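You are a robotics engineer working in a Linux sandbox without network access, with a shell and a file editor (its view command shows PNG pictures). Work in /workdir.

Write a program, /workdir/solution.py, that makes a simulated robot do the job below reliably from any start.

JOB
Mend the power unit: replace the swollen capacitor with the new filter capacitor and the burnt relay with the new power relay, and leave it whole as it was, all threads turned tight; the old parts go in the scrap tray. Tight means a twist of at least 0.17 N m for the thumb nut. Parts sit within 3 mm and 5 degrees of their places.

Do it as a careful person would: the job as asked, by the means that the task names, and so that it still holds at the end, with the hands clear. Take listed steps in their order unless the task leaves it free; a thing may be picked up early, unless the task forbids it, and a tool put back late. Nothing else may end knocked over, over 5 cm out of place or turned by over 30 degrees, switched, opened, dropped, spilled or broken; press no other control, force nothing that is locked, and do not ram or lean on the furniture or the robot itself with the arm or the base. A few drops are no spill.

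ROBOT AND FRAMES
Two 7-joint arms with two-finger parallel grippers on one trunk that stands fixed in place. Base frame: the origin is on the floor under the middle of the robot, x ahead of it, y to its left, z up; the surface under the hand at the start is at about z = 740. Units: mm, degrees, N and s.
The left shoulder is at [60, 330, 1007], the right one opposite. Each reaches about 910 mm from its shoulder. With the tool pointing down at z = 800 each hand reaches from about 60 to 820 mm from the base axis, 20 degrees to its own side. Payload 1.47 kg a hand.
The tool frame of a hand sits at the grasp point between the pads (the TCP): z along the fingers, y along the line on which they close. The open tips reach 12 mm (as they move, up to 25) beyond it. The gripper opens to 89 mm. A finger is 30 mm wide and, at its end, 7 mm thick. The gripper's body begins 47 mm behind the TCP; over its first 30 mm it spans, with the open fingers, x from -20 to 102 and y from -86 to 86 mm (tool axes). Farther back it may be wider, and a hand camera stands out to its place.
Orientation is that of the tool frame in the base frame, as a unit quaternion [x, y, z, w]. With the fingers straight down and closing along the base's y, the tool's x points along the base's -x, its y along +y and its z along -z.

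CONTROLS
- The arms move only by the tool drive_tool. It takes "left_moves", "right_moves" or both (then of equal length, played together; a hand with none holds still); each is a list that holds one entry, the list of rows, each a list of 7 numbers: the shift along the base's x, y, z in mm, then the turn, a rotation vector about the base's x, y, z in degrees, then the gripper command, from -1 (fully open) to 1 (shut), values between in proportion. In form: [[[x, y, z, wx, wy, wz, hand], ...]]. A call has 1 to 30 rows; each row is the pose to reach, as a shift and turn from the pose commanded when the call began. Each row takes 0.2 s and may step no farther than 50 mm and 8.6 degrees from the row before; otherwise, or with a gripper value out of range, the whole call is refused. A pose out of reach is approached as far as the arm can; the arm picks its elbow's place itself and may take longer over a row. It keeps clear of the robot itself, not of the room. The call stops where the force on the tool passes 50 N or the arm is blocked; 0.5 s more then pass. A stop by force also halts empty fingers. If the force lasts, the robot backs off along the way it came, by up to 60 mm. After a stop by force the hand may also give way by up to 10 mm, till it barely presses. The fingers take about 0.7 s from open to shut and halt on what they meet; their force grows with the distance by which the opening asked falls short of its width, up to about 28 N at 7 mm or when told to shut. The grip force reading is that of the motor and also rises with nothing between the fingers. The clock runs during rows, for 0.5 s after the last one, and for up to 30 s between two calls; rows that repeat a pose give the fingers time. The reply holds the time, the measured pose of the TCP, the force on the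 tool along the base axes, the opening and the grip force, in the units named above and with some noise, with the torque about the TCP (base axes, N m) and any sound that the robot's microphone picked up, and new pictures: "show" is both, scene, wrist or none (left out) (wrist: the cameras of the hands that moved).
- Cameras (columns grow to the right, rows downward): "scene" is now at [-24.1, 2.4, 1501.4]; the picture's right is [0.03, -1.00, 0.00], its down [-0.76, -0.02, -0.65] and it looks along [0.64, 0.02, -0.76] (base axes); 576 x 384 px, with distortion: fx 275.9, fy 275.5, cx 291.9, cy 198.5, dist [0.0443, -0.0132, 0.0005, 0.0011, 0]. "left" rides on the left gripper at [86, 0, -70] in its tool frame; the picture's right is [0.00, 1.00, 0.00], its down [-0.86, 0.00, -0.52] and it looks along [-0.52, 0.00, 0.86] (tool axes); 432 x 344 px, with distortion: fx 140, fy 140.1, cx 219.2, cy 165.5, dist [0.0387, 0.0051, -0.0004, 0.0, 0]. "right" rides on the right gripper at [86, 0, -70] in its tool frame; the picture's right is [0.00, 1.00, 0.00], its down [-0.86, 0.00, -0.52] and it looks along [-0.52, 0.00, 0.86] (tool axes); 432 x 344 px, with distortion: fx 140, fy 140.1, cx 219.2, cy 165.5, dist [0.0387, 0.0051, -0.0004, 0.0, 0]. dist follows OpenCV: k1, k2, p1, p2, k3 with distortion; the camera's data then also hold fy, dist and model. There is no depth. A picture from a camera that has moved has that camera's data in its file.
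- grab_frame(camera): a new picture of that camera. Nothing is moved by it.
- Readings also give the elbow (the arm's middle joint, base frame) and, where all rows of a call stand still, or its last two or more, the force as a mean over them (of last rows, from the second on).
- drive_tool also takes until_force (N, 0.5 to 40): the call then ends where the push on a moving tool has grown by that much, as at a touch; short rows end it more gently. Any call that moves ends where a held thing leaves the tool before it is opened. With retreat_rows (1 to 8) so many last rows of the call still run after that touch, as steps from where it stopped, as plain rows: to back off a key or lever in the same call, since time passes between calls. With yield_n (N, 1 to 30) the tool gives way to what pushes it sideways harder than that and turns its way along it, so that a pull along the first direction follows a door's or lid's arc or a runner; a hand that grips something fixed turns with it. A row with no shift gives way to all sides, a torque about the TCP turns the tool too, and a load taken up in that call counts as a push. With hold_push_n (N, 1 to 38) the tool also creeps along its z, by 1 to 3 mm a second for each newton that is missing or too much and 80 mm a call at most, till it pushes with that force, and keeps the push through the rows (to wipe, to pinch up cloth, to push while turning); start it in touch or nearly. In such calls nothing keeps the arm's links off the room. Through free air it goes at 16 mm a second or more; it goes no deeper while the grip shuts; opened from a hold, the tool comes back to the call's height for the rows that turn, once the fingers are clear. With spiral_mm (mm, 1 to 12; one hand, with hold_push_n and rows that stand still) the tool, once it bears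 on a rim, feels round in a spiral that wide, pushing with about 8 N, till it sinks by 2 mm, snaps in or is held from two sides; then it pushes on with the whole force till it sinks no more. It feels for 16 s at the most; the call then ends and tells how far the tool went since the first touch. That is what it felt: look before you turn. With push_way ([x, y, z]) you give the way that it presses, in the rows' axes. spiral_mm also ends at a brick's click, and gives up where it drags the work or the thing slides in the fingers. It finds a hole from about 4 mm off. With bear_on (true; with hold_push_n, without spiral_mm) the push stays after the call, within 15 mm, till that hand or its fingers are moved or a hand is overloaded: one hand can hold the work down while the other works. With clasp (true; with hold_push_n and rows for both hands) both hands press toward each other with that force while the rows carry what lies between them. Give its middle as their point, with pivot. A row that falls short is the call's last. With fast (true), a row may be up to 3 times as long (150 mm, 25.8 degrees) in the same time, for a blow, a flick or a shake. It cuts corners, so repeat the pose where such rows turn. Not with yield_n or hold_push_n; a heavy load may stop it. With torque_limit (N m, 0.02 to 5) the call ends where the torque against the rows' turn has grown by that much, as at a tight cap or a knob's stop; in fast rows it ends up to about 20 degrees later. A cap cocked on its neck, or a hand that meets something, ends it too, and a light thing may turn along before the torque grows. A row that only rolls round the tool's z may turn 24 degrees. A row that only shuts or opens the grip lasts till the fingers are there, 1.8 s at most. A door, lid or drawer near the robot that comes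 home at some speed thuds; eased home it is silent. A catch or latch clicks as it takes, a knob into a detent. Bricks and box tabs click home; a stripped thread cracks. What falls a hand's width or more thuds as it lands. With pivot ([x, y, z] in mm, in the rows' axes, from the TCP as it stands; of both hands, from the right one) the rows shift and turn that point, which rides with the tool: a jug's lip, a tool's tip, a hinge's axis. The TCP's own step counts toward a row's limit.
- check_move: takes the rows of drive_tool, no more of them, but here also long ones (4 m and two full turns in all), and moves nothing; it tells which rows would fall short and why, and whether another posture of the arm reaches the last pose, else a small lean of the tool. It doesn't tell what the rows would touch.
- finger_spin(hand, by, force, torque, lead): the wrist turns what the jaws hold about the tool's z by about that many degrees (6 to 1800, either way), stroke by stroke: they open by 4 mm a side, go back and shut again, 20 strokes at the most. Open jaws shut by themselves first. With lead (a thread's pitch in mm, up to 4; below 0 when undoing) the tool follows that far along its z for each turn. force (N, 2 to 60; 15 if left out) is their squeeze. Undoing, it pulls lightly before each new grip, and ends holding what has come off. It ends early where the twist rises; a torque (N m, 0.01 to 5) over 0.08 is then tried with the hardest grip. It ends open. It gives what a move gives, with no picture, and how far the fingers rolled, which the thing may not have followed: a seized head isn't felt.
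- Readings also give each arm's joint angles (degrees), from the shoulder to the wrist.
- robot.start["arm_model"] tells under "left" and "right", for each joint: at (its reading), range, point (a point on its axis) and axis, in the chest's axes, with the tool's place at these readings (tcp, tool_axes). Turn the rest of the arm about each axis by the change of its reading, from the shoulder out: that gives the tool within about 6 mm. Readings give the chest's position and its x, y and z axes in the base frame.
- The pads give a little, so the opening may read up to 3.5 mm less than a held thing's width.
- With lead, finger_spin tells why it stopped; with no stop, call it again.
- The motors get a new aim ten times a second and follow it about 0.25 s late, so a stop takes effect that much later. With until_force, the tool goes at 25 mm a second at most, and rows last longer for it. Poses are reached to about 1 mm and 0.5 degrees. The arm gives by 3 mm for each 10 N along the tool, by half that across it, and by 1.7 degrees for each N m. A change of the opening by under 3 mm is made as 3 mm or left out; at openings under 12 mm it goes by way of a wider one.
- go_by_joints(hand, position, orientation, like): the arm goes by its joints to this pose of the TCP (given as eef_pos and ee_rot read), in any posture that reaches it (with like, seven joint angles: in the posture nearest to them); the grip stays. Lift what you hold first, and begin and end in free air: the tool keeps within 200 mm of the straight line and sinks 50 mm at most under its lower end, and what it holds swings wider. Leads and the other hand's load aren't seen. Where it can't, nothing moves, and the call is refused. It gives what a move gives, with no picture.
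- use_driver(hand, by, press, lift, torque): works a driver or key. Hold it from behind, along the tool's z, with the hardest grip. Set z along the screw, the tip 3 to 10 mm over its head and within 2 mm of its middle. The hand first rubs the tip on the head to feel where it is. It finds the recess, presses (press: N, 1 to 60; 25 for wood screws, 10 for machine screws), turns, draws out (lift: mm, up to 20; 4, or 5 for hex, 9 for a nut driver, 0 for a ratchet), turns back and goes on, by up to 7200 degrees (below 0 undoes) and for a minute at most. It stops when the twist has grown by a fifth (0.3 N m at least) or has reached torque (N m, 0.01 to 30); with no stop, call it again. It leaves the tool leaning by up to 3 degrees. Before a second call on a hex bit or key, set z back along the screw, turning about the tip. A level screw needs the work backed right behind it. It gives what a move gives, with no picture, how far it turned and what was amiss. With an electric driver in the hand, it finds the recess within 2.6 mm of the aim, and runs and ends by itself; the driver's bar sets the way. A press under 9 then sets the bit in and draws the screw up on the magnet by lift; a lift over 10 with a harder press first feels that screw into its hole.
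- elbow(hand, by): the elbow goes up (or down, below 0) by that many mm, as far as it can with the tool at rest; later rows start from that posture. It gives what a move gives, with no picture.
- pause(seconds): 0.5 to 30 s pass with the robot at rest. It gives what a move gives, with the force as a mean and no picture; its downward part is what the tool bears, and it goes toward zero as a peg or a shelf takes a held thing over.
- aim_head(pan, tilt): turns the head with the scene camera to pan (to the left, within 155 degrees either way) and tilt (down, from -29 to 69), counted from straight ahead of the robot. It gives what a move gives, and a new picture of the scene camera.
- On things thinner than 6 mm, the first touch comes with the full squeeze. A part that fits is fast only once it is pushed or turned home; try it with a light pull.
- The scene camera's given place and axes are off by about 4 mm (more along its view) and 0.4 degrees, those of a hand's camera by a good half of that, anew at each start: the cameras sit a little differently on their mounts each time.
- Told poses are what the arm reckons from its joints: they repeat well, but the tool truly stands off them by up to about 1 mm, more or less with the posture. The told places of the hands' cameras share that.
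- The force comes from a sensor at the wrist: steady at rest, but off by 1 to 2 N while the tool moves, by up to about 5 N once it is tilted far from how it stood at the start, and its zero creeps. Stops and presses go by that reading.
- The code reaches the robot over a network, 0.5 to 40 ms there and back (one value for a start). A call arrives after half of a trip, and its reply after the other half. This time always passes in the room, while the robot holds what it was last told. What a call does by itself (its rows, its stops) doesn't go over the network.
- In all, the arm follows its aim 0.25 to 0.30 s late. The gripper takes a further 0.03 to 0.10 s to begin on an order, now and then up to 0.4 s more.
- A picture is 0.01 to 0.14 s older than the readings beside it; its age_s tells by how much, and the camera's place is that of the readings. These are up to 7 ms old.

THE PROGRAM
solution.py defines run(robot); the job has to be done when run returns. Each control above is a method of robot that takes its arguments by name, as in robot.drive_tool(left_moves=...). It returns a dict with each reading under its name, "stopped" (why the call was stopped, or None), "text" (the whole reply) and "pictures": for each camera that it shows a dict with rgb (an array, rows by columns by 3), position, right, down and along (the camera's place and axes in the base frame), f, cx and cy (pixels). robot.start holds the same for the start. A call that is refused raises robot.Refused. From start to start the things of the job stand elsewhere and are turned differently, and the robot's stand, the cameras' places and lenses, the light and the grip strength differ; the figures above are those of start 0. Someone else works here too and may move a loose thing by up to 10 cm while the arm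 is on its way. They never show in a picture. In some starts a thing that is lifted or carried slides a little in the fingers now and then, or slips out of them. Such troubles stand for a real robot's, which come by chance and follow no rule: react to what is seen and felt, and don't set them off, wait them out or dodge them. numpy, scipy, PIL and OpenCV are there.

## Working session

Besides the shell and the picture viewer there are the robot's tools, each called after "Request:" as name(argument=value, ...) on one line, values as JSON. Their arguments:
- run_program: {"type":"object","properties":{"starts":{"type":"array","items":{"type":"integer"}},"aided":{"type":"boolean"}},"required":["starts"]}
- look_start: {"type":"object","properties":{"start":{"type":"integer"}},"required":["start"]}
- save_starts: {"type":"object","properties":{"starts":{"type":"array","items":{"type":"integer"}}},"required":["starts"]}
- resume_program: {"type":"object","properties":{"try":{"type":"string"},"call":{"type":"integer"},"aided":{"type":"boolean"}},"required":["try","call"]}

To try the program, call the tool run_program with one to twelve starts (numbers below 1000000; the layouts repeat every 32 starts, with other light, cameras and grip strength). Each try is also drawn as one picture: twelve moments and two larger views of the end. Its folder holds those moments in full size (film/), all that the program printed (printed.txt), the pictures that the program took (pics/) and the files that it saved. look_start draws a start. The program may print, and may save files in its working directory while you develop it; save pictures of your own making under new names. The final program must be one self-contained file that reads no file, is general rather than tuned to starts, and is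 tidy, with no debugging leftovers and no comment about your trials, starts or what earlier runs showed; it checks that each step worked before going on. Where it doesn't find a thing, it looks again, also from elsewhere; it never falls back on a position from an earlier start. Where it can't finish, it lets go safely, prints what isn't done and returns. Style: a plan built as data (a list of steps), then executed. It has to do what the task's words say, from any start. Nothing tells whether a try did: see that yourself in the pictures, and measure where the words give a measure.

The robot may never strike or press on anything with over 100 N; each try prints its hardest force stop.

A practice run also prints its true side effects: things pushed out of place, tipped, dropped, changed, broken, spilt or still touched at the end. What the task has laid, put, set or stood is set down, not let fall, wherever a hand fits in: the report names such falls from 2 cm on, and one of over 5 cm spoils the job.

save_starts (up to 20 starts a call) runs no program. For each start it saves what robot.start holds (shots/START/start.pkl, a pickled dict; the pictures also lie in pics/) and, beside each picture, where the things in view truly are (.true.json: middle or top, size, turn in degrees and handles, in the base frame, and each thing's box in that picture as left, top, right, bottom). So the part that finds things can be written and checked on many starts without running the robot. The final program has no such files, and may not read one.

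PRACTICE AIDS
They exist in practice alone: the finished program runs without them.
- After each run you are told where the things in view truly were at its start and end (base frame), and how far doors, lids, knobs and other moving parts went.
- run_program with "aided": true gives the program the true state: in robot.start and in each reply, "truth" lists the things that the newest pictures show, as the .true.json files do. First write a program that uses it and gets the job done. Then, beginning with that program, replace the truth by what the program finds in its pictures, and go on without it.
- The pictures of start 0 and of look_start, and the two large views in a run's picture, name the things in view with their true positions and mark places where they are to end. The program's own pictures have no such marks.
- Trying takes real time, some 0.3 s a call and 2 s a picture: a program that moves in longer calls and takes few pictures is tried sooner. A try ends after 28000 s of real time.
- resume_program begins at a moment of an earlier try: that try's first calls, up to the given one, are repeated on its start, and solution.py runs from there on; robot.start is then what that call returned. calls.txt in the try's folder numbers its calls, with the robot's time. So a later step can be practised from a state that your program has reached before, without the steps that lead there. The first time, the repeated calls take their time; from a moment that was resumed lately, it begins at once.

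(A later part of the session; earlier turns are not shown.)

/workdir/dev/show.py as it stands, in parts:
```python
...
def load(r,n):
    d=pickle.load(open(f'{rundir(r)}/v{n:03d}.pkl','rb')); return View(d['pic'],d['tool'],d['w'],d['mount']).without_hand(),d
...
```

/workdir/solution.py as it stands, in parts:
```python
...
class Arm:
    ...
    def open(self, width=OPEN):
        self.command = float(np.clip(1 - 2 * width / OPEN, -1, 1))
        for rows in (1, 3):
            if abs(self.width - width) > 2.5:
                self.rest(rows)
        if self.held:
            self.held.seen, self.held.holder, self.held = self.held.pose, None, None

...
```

Request:
run_program(starts=[485,486,487,488,489,490,491,492,493,494], aided=false)

```text
start 485: the program ran to its end; ended at 846 s after 363 calls; force stops 0; side effects: none; picture: runs/070_start485/film.png
truly, at the start (base frame, mm): vented guard middle [665.0, 32.0, 795.0], turned -90.0 degrees; filter capacitor middle [538.0, 214.0, 755.0], turned 153.0 degrees; power relay middle [783.0, 188.0, 753.0], turned -166.0 degrees; thumb nut middle [665.0, 32.0, 829.0], turned -90.0 degrees; burnt relay middle [634.0, 32.0, 788.0], turned -90.0 degrees; psu scrap top [614.0, -153.0, 744.0], turned -26.0 degrees; scrap tray middle [614.0, -153.0, 751.0], turned -26.0 degrees; microfibre cloth middle [623.0, -512.0, 853.0], its own corners [[530.0, -414.0, 853.0], [524.0, -600.0, 853.0], [710.0, -607.0, 853.0], [716.0, -421.0, 853.0]], 100% lying open; spares holder middle [608.0, 317.0, 747.0], turned -84.0 degrees; power unit middle [665.0, 80.0, 785.0], turned -90.0 degrees
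truly, at the end (base frame, mm): vented guard middle [663.0, 31.0, 795.0], turned -91.0 degrees; power relay middle [632.0, 31.0, 788.0], turned -91.0 degrees; thumb nut middle [662.0, 31.0, 829.0], turned -130.0 degrees; swollen capacitor middle [638.0, -162.0, 759.0], turned -117.0 degrees; burnt relay middle [574.0, -151.0, 763.0], turned -116.0 degrees; psu scrap top [615.0, -152.0, 744.0], turned -26.0 degrees; spares holder middle [608.0, 317.0, 747.0], turned -84.0 degrees; microfibre cloth middle [623.0, -512.0, 853.0], its own corners [[530.0, -414.0, 853.0], [524.0, -600.0, 853.0], [710.0, -607.0, 853.0], [716.0, -421.0, 853.0]], 100% lying open; scrap tray middle [615.0, -152.0, 751.0], turned -26.0 degrees; power unit middle [663.0, 79.0, 785.0], turned -91.0 degrees
The power unit is mended.

start 486: the program ran to its end; ended at 856 s after 374 calls; force stops 0; side effects: none; picture: runs/070_start486/film.png
truly, at the start (base frame, mm): vented guard middle [665.0, 32.0, 795.0], turned -90.0 degrees; filter capacitor middle [606.0, 262.0, 755.0], turned 11.0 degrees; power relay middle [527.0, 95.0, 753.0], turned 68.0 degrees; thumb nut middle [665.0, 32.0, 829.0], turned -90.0 degrees; burnt relay middle [634.0, 32.0, 788.0], turned -90.0 degrees; psu scrap top [628.0, -147.0, 744.0], turned -8.0 degrees; scrap tray middle [628.0, -147.0, 751.0], turned -8.0 degrees; power unit middle [665.0, 80.0, 785.0], turned -90.0 degrees
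truly, at the end (base frame, mm): vented guard middle [662.0, 31.0, 795.0], turned -91.0 degrees; power relay middle [631.0, 31.0, 788.0], turned -91.0 degrees; thumb nut middle [662.0, 30.0, 829.0], turned -131.0 degrees; swollen capacitor middle [655.0, -147.0, 759.0], turned -98.0 degrees; burnt relay middle [590.0, -151.0, 763.0], turned -98.0 degrees; psu scrap top [629.0, -146.0, 744.0], turned -8.0 degrees; microfibre cloth middle [623.0, -512.0, 853.0], its own corners [[530.0, -415.0, 853.0], [524.0, -600.0, 853.0], [710.0, -607.0, 853.0], [716.0, -422.0, 853.0]], 100% lying open; scrap tray middle [629.0, -146.0, 751.0], turned -8.0 degrees; spares holder middle [688.0, 276.0, 747.0], turned -92.0 degrees; power unit middle [663.0, 78.0, 785.0], turned -91.0 degrees
The power unit is mended.

start 487: the program ran to its end; ended at 891 s after 397 calls; force stops 0; side effects: none; picture: runs/070_start487/film.png
truly, at the start (base frame, mm): vented guard middle [615.0, 32.0, 795.0], turned -90.0 degrees; filter capacitor middle [483.0, 185.0, 755.0], turned 99.0 degrees; power relay middle [726.0, 142.0, 753.0], turned -126.0 degrees; thumb nut middle [615.0, 32.0, 829.0], turned -90.0 degrees; burnt relay middle [584.0, 32.0, 788.0], turned -90.0 degrees; psu scrap top [633.0, -167.0, 744.0], turned -1.0 degrees; power unit middle [615.0, 80.0, 785.0], turned -90.0 degrees; scrap tray middle [633.0, -167.0, 751.0], turned -1.0 degrees; spares holder middle [662.0, 308.0, 747.0], turned -109.0 degrees; microfibre cloth middle [573.0, -512.0, 853.0], its own corners [[480.0, -415.0, 853.0], [474.0, -600.0, 853.0], [660.0, -607.0, 853.0], [666.0, -422.0, 853.0]], 100% lying open
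truly, at the end (base frame, mm): vented guard middle [613.0, 31.0, 795.0], turned -91.0 degrees; power relay middle [582.0, 31.0, 788.0], turned -91.0 degrees; thumb nut middle [612.0, 31.0, 829.0], turned -128.0 degrees; swollen capacitor middle [660.0, -167.0, 759.0], turned -89.0 degrees; burnt relay middle [596.0, -165.0, 763.0], turned -92.0 degrees; psu scrap top [633.0, -167.0, 744.0], turned -1.0 degrees; microfibre cloth middle [573.0, -512.0, 853.0], its own corners [[480.0, -415.0, 853.0], [474.0, -600.0, 853.0], [660.0, -607.0, 853.0], [666.0, -422.0, 853.0]], 100% lying open; power unit middle [613.0, 79.0, 785.0], turned -91.0 degrees; scrap tray middle [633.0, -167.0, 751.0], turned -1.0 degrees; spares holder middle [662.0, 308.0, 747.0], turned -109.0 degrees
The power unit is mended.

start 488: the program ran to its end; ended at 847 s after 367 calls; force stops 0; side effects: none; picture: runs/070_start488/film.png
truly, at the start (base frame, mm): vented guard middle [665.0, 32.0, 795.0], turned -90.0 degrees; filter capacitor middle [542.0, 106.0, 755.0], turned -28.0 degrees; power relay middle [549.0, 221.0, 753.0], turned 58.0 degrees; thumb nut middle [665.0, 32.0, 829.0], turned -90.0 degrees; psu scrap top [691.0, -149.0, 744.0], turned -16.0 degrees; power unit middle [665.0, 80.0, 785.0], turned -90.0 degrees; scrap tray middle [691.0, -149.0, 751.0], turned -16.0 degrees; spares holder middle [684.0, 287.0, 747.0], turned -62.0 degrees
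truly, at the end (base frame, mm): vented guard middle [663.0, 31.0, 795.0], turned -91.0 degrees; power relay middle [632.0, 31.0, 789.0], turned -91.0 degrees; thumb nut middle [662.0, 31.0, 829.0], turned -145.0 degrees; swollen capacitor middle [717.0, -156.0, 759.0], turned -106.0 degrees; burnt relay middle [655.0, -137.0, 763.0], turned -106.0 degrees; psu scrap top [691.0, -149.0, 744.0], turned -16.0 degrees; microfibre cloth middle [623.0, -512.0, 853.0], its own corners [[530.0, -415.0, 853.0], [524.0, -600.0, 853.0], [710.0, -607.0, 853.0], [716.0, -422.0, 853.0]], 100% lying open; spares holder middle [684.0, 287.0, 747.0], turned -62.0 degrees; power unit middle [663.0, 79.0, 785.0], turned -91.0 degrees; scrap tray middle [691.0, -149.0, 751.0], turned -16.0 degrees
The power unit is mended.

start 489: the program ran to its end; ended at 836 s after 354 calls; force stops 0; side effects: none; picture: runs/070_start489/film.png
truly, at the start (base frame, mm): vented guard middle [665.0, 82.0, 795.0], turned -90.0 degrees; filter capacitor middle [555.0, 461.0, 755.0], turned 102.0 degrees; power relay middle [491.0, 193.0, 753.0], turned 137.0 degrees; thumb nut middle [665.0, 82.0, 829.0], turned -90.0 degrees; burnt relay middle [634.0, 82.0, 788.0], turned -90.0 degrees; psu scrap top [650.0, -89.0, 744.0], turned -32.0 degrees; spares holder middle [652.0, 317.0, 747.0], turned -100.0 degrees; power unit middle [665.0, 130.0, 785.0], turned -90.0 degrees; scrap tray middle [650.0, -89.0, 751.0], turned -32.0 degrees; leaflet middle [884.0, 226.0, 873.0], turned -84.0 degrees
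truly, at the end (base frame, mm): vented guard middle [663.0, 81.0, 795.0], turned -91.0 degrees; power relay middle [632.0, 81.0, 788.0], turned -91.0 degrees; thumb nut middle [663.0, 81.0, 829.0], turned -102.0 degrees; swollen capacitor middle [627.0, -74.0, 759.0], turned -122.0 degrees; burnt relay middle [676.0, -103.0, 763.0], turned -123.0 degrees; psu scrap top [650.0, -89.0, 744.0], turned -32.0 degrees; microfibre cloth middle [623.0, -462.0, 853.0], its own corners [[530.0, -364.0, 853.0], [524.0, -550.0, 853.0], [710.0, -557.0, 853.0], [716.0, -371.0, 853.0]], 100% lying open; spares holder middle [652.0, 317.0, 747.0], turned -100.0 degrees; scrap tray middle [650.0, -89.0, 751.0], turned -32.0 degrees; power unit middle [664.0, 129.0, 785.0], turned -91.0 degrees
The power unit is mended.

start 490: the program ran to its end; ended at 874 s after 402 calls; force stops 0; side effects: none; picture: runs/070_start490/film.png
truly, at the start (base frame, mm): vented guard middle [665.0, 32.0, 795.0], turned -90.0 degrees; filter capacitor middle [655.0, 205.0, 755.0], turned -13.0 degrees; power relay middle [535.0, 147.0, 753.0], turned 126.0 degrees; thumb nut middle [665.0, 32.0, 829.0], turned -90.0 degrees; psu scrap top [743.0, -148.0, 744.0], turned -13.0 degrees; spares holder middle [671.0, 315.0, 747.0], turned -107.0 degrees; power unit middle [665.0, 80.0, 785.0], turned -90.0 degrees; microfibre cloth middle [623.0, -512.0, 853.0], its own corners [[530.0, -415.0, 853.0], [524.0, -600.0, 853.0], [710.0, -607.0, 853.0], [716.0, -422.0, 853.0]], 100% lying open; scrap tray middle [743.0, -148.0, 751.0], turned -13.0 degrees
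truly, at the end (base frame, mm): vented guard middle [662.0, 30.0, 795.0], turned -91.0 degrees; power relay middle [631.0, 31.0, 788.0], turned -91.0 degrees; thumb nut middle [662.0, 31.0, 829.0], turned -126.0 degrees; swollen capacitor middle [715.0, -141.0, 759.0], turned -103.0 degrees; burnt relay middle [765.0, -134.0, 763.0], turned -103.0 degrees; psu scrap top [744.0, -147.0, 744.0], turned -13.0 degrees; microfibre cloth middle [623.0, -512.0, 853.0], its own corners [[530.0, -415.0, 853.0], [524.0, -600.0, 853.0], [710.0, -607.0, 853.0], [716.0, -422.0, 853.0]], 100% lying open; spares holder middle [671.0, 315.0, 747.0], turned -107.0 degrees; power unit middle [663.0, 79.0, 785.0], turned -91.0 degrees
truly, parts that move: socket clamp turns from 0 (shut) to 105 (open) degrees: -0 at the start, -0 to -0 on the way, -0 at the end
The power unit is mended.

start 491: the program ran to its end; ended at 855 s after 381 calls; force stops 0; side effects: none; picture: runs/070_start491/film.png
truly, at the start (base frame, mm): vented guard middle [665.0, 32.0, 795.0], turned -90.0 degrees; filter capacitor middle [484.0, 244.0, 755.0], turned 177.0 degrees; power relay middle [721.0, 230.0, 753.0], turned 51.0 degrees; thumb nut middle [665.0, 32.0, 829.0], turned -90.0 degrees; burnt relay middle [634.0, 32.0, 788.0], turned -90.0 degrees; psu scrap top [684.0, -99.0, 744.0], turned -12.0 degrees; scrap tray middle [684.0, -99.0, 751.0], turned -12.0 degrees; spares holder middle [579.0, 257.0, 747.0], turned -84.0 degrees; power unit middle [665.0, 80.0, 785.0], turned -90.0 degrees
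truly, at the end (base frame, mm): vented guard middle [662.0, 30.0, 795.0], turned -91.0 degrees; power relay middle [631.0, 31.0, 788.0], turned -91.0 degrees; thumb nut middle [662.0, 30.0, 829.0], turned -125.0 degrees; swollen capacitor middle [655.0, -98.0, 759.0], turned -95.0 degrees; burnt relay middle [705.0, -85.0, 763.0], turned -102.0 degrees; psu scrap top [684.0, -99.0, 744.0], turned -12.0 degrees; spares holder middle [579.0, 257.0, 747.0], turned -84.0 degrees; microfibre cloth middle [623.0, -512.0, 853.0], its own corners [[530.0, -415.0, 853.0], [524.0, -600.0, 853.0], [710.0, -607.0, 853.0], [716.0, -422.0, 853.0]], 100% lying open; power unit middle [663.0, 78.0, 785.0], turned -91.0 degrees; scrap tray middle [684.0, -99.0, 751.0], turned -12.0 degrees
The power unit is mended.

start 492: the program ran to its end; ended at 871 s after 397 calls; force stops 0; side effects: none; picture: runs/070_start492/film.png
truly, at the start (base frame, mm): vented guard middle [665.0, 32.0, 795.0], turned -90.0 degrees; filter capacitor middle [700.0, 331.0, 755.0], turned 11.0 degrees; power relay middle [539.0, 232.0, 753.0], turned 58.0 degrees; thumb nut middle [665.0, 32.0, 829.0], turned -90.0 degrees; psu scrap top [667.0, -174.0, 744.0], turned -16.0 degrees; scrap tray middle [667.0, -174.0, 751.0], turned -16.0 degrees; power unit middle [665.0, 80.0, 785.0], turned -90.0 degrees; spares holder middle [658.0, 259.0, 747.0], turned -72.0 degrees; microfibre cloth middle [623.0, -512.0, 853.0], its own corners [[530.0, -415.0, 853.0], [524.0, -600.0, 853.0], [710.0, -607.0, 853.0], [716.0, -422.0, 853.0]], 100% lying open
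truly, at the end (base frame, mm): vented guard middle [662.0, 31.0, 795.0], turned -91.0 degrees; filter capacitor middle [694.0, 31.0, 791.0], turned -91.0 degrees; power relay middle [632.0, 32.0, 788.0], turned -91.0 degrees; thumb nut middle [663.0, 31.0, 829.0], turned -97.0 degrees; swollen capacitor middle [640.0, -167.0, 759.0], turned -105.0 degrees; burnt relay middle [694.0, -181.0, 763.0], turned -106.0 degrees; psu scrap top [668.0, -174.0, 744.0], turned -16.0 degrees; microfibre cloth middle [623.0, -512.0, 853.0], its own corners [[530.0, -415.0, 853.0], [524.0, -600.0, 853.0], [710.0, -607.0, 853.0], [716.0, -422.0, 853.0]], 100% lying open; spares holder middle [659.0, 261.0, 747.0], turned -70.0 degrees; scrap tray middle [668.0, -174.0, 751.0], turned -16.0 degrees; power unit middle [663.0, 79.0, 785.0], turned -91.0 degrees
plug in the filter capacitor: the filter capacitor slipped out of the left hand
plug in the power relay: the power relay isn't where it was
The power unit is mended.

start 493: the program ran to its end; ended at 948 s after 442 calls; force stops 0; side effects: none; picture: runs/070_start493/film.png
truly, at the start (base frame, mm): vented guard middle [615.0, 82.0, 795.0], turned -90.0 degrees; filter capacitor middle [725.0, 274.0, 755.0], turned -3.0 degrees; power relay middle [446.0, 118.0, 753.0], turned -123.0 degrees; thumb nut middle [615.0, 82.0, 829.0], turned -90.0 degrees; burnt relay middle [584.0, 82.0, 788.0], turned -90.0 degrees; psu scrap top [551.0, -41.0, 744.0], turned -9.0 degrees; scrap tray middle [551.0, -41.0, 751.0], turned -9.0 degrees; spares holder middle [492.0, 314.0, 747.0], turned -115.0 degrees; power unit middle [615.0, 130.0, 785.0], turned -90.0 degrees; microfibre cloth middle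 [573.0, -462.0, 853.0], its own corners [[480.0, -364.0, 853.0], [474.0, -550.0, 853.0], [660.0, -557.0, 853.0], [666.0, -371.0, 853.0]], 100% lying open
truly, at the end (base frame, mm): vented guard middle [614.0, 81.0, 795.0], turned -91.0 degrees; power relay middle [582.0, 81.0, 788.0], turned -91.0 degrees; thumb nut middle [613.0, 81.0, 829.0], turned -154.0 degrees; swollen capacitor middle [577.0, -44.0, 759.0], turned -99.0 degrees; burnt relay middle [518.0, -31.0, 763.0], turned -54.0 degrees; psu scrap top [551.0, -41.0, 744.0], turned -9.0 degrees; spares holder middle [492.0, 314.0, 747.0], turned -115.0 degrees; microfibre cloth middle [573.0, -462.0, 853.0], its own corners [[480.0, -364.0, 853.0], [474.0, -550.0, 853.0], [660.0, -557.0, 853.0], [666.0, -371.0, 853.0]], 100% lying open; scrap tray middle [551.0, -41.0, 751.0], turned -9.0 degrees; power unit middle [614.0, 129.0, 785.0], turned -91.0 degrees
take the thumb nut off: the thumb nut slipped out of the left hand
The power unit is mended.

start 494: the program ran to its end; ended at 849 s after 358 calls; force stops 0; side effects: none; picture: runs/070_start494/film.png
truly, at the start (base frame, mm): vented guard middle [665.0, 82.0, 795.0], turned -90.0 degrees; filter capacitor middle [626.0, 407.0, 755.0], turned -47.0 degrees; power relay middle [770.0, 262.0, 753.0], turned -54.0 degrees; thumb nut middle [665.0, 82.0, 829.0], turned -90.0 degrees; burnt relay middle [634.0, 82.0, 788.0], turned -90.0 degrees; psu scrap top [672.0, -65.0, 744.0], turned 28.0 degrees; scrap tray middle [672.0, -65.0, 751.0], turned 28.0 degrees; power unit middle [665.0, 130.0, 785.0], turned -90.0 degrees
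truly, at the end (base frame, mm): vented guard middle [664.0, 81.0, 795.0], turned -91.0 degrees; power relay middle [633.0, 82.0, 789.0], turned -91.0 degrees; thumb nut middle [664.0, 81.0, 829.0], turned -135.0 degrees; swollen capacitor middle [693.0, -52.0, 759.0], turned -61.0 degrees; burnt relay middle [633.0, -65.0, 763.0], turned -62.0 degrees; psu scrap top [672.0, -64.0, 744.0], turned 28.0 degrees; microfibre cloth middle [623.0, -462.0, 853.0], its own corners [[530.0, -365.0, 853.0], [524.0, -550.0, 853.0], [710.0, -557.0, 853.0], [716.0, -372.0, 853.0]], 100% lying open; spares holder middle [632.0, 290.0, 747.0], turned -91.0 degrees; power unit middle [664.0, 129.0, 785.0], turned -91.0 degrees; scrap tray middle [672.0, -64.0, 751.0], turned 28.0 degrees
The power unit is mended.
```

```bash
cd /workdir; sed -n '/^def bears_twist/,/^def tighten/p' solution.py; grep -n "TWIST" solution.py | head; cmp solution.py runs/070_start494/solution.py && cmp solution.py runs/068_start463/solution.py && echo same
cat > dev/sockets2.py <<'E'
import sys,glob,json,cv2,numpy as np
tiles=[]
for r in sorted(glob.glob('/workdir/runs/069_*')+glob.glob('/workdir/runs/070_*')):
    js=sorted(glob.glob(r+'/pics/*_left.json')+glob.glob(r+'/pics/*_right.json'))
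    last=json.load(open([j for j in js if 'left' in j.split('/')[-1]][-1]))
    stud=np.array([last['position'][0]+86,last['position'][1],800.])
    best=None
    for j in js:
        if 'right' not in j.split('/')[-1]: continue
        d=json.load(open(j)); v=stud-np.array(d['position']); z=v@d['along']
        if z<40 or np.linalg.norm(v)>190: continue
        u=d['f']*(v@d['right'])/z+d['cx']; w=d['f']*(v@d['down'])/z+d['cy']
        if 30<u<400 and 30<w<310: best=(j,u,w,np.linalg.norm(v))
    j,u,w,dist=best
    im=cv2.imread(j[:-4]+'png'); h=int(max(28,140*70/dist))
    c=cv2.resize(cv2.getRectSubPix(im,(2*h,2*h),(u,w)),(240,240),interpolation=cv2.INTER_CUBIC)
    cv2.putText(c,r[-3:]+' '+j.split('/')[-1][:5],(2,12),0,.45,(0,255,255),1); tiles.append(c)
cv2.imwrite('/workdir/v/sa.png',np.vstack([np.hstack(tiles[i:i+5]) for i in range(0,20,5)]))
E
python3 dev/sockets2.py; grep -h -v "is mended" runs/06[89]_*/printed.txt runs/070_*/printed.txt
```

```text
def bears_twist(arm, nut):
    """Turn the nut on slowly, and tell whether it comes to bear a firm twist.

    The turn is a long one, since the fingers slip from corner to corner of the nut before they bite.
    """
    start, slack = arm.aim, arm.torque[2]
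    arm.shut()
    limit = max(FIRM_TWIST + slack - arm.torque[2], 0.05)
    stopped = arm.grips(nut) and arm.move(*[start @ turn(z=2.0 * row) for row in range(1, 25)], torque_limit=limit)
    arm.open(nut.width + 16)
    arm.go(start)
    return "torque grew" in str(stopped)


def height_over_seat(arm, nut):
    """Touch the nut's top with shut fingers, and tell how far it stands over its seat. They end open round it."""
    grasp = at_height(arm.aim, (nut.place @ nut.head_grasp())[2, 3])
    on_top = raised(grasp, nut.depth + tip_reach(0) - tip_reach(nut.width))
    arm.go(raised(on_top, 12))
    arm.shut()
    short = arm.feel(raised(on_top, -5), force=3, step=2)
    arm.go(raised(on_top, 12))
    arm.open(nut.width + 16)
    arm.go(grasp, step=8)
    return short - 5


def tighten(arm, nut):
1977:FIRM_TWIST = 0.215
1987:    limit = max(FIRM_TWIST + slack - arm.torque[2], 0.05)
2009:    if not any("twist" in arm.spin(by=1800, lead=1, torque=FIRM_TWIST) for _ in range(6)):
same
take the guard off: the guard slipped out of the left hand
put the guard back: the guard won't go down over its pegs
plug in the filter capacitor: the filter capacitor slipped out of the left hand
put the guard back: the guard slipped out of the left hand
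screw the thumb nut tight: the left hand missed the thumb nut
take the guard off: the guard slipped out of the left hand
plug in the power relay: the left hand met something on its way to the power relay
plug in the filter capacitor: the filter capacitor slipped out of the left hand
plug in the power relay: the power relay isn't where it was
take the thumb nut off: the thumb nut slipped out of the left hand
```

View /workdir/v/sa.png

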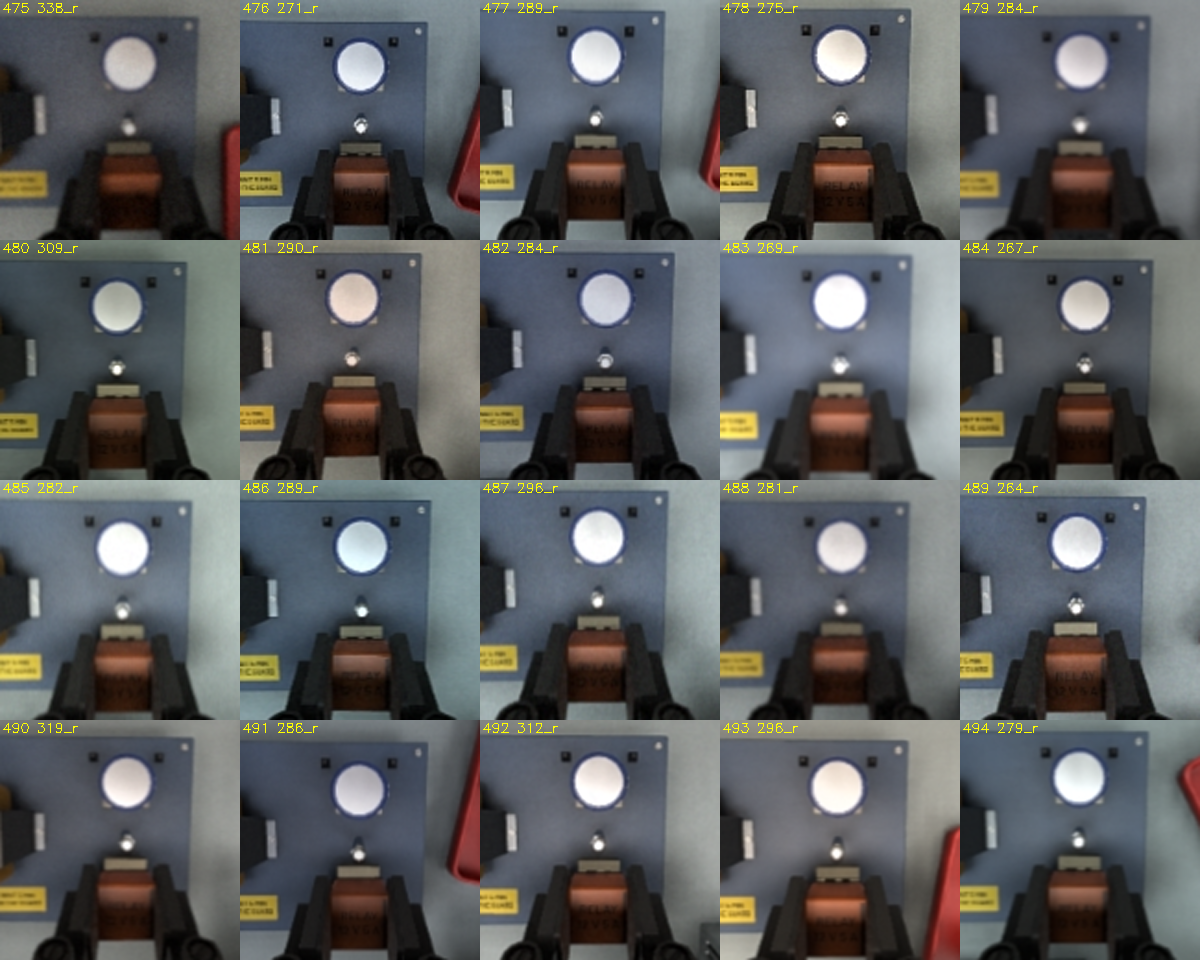

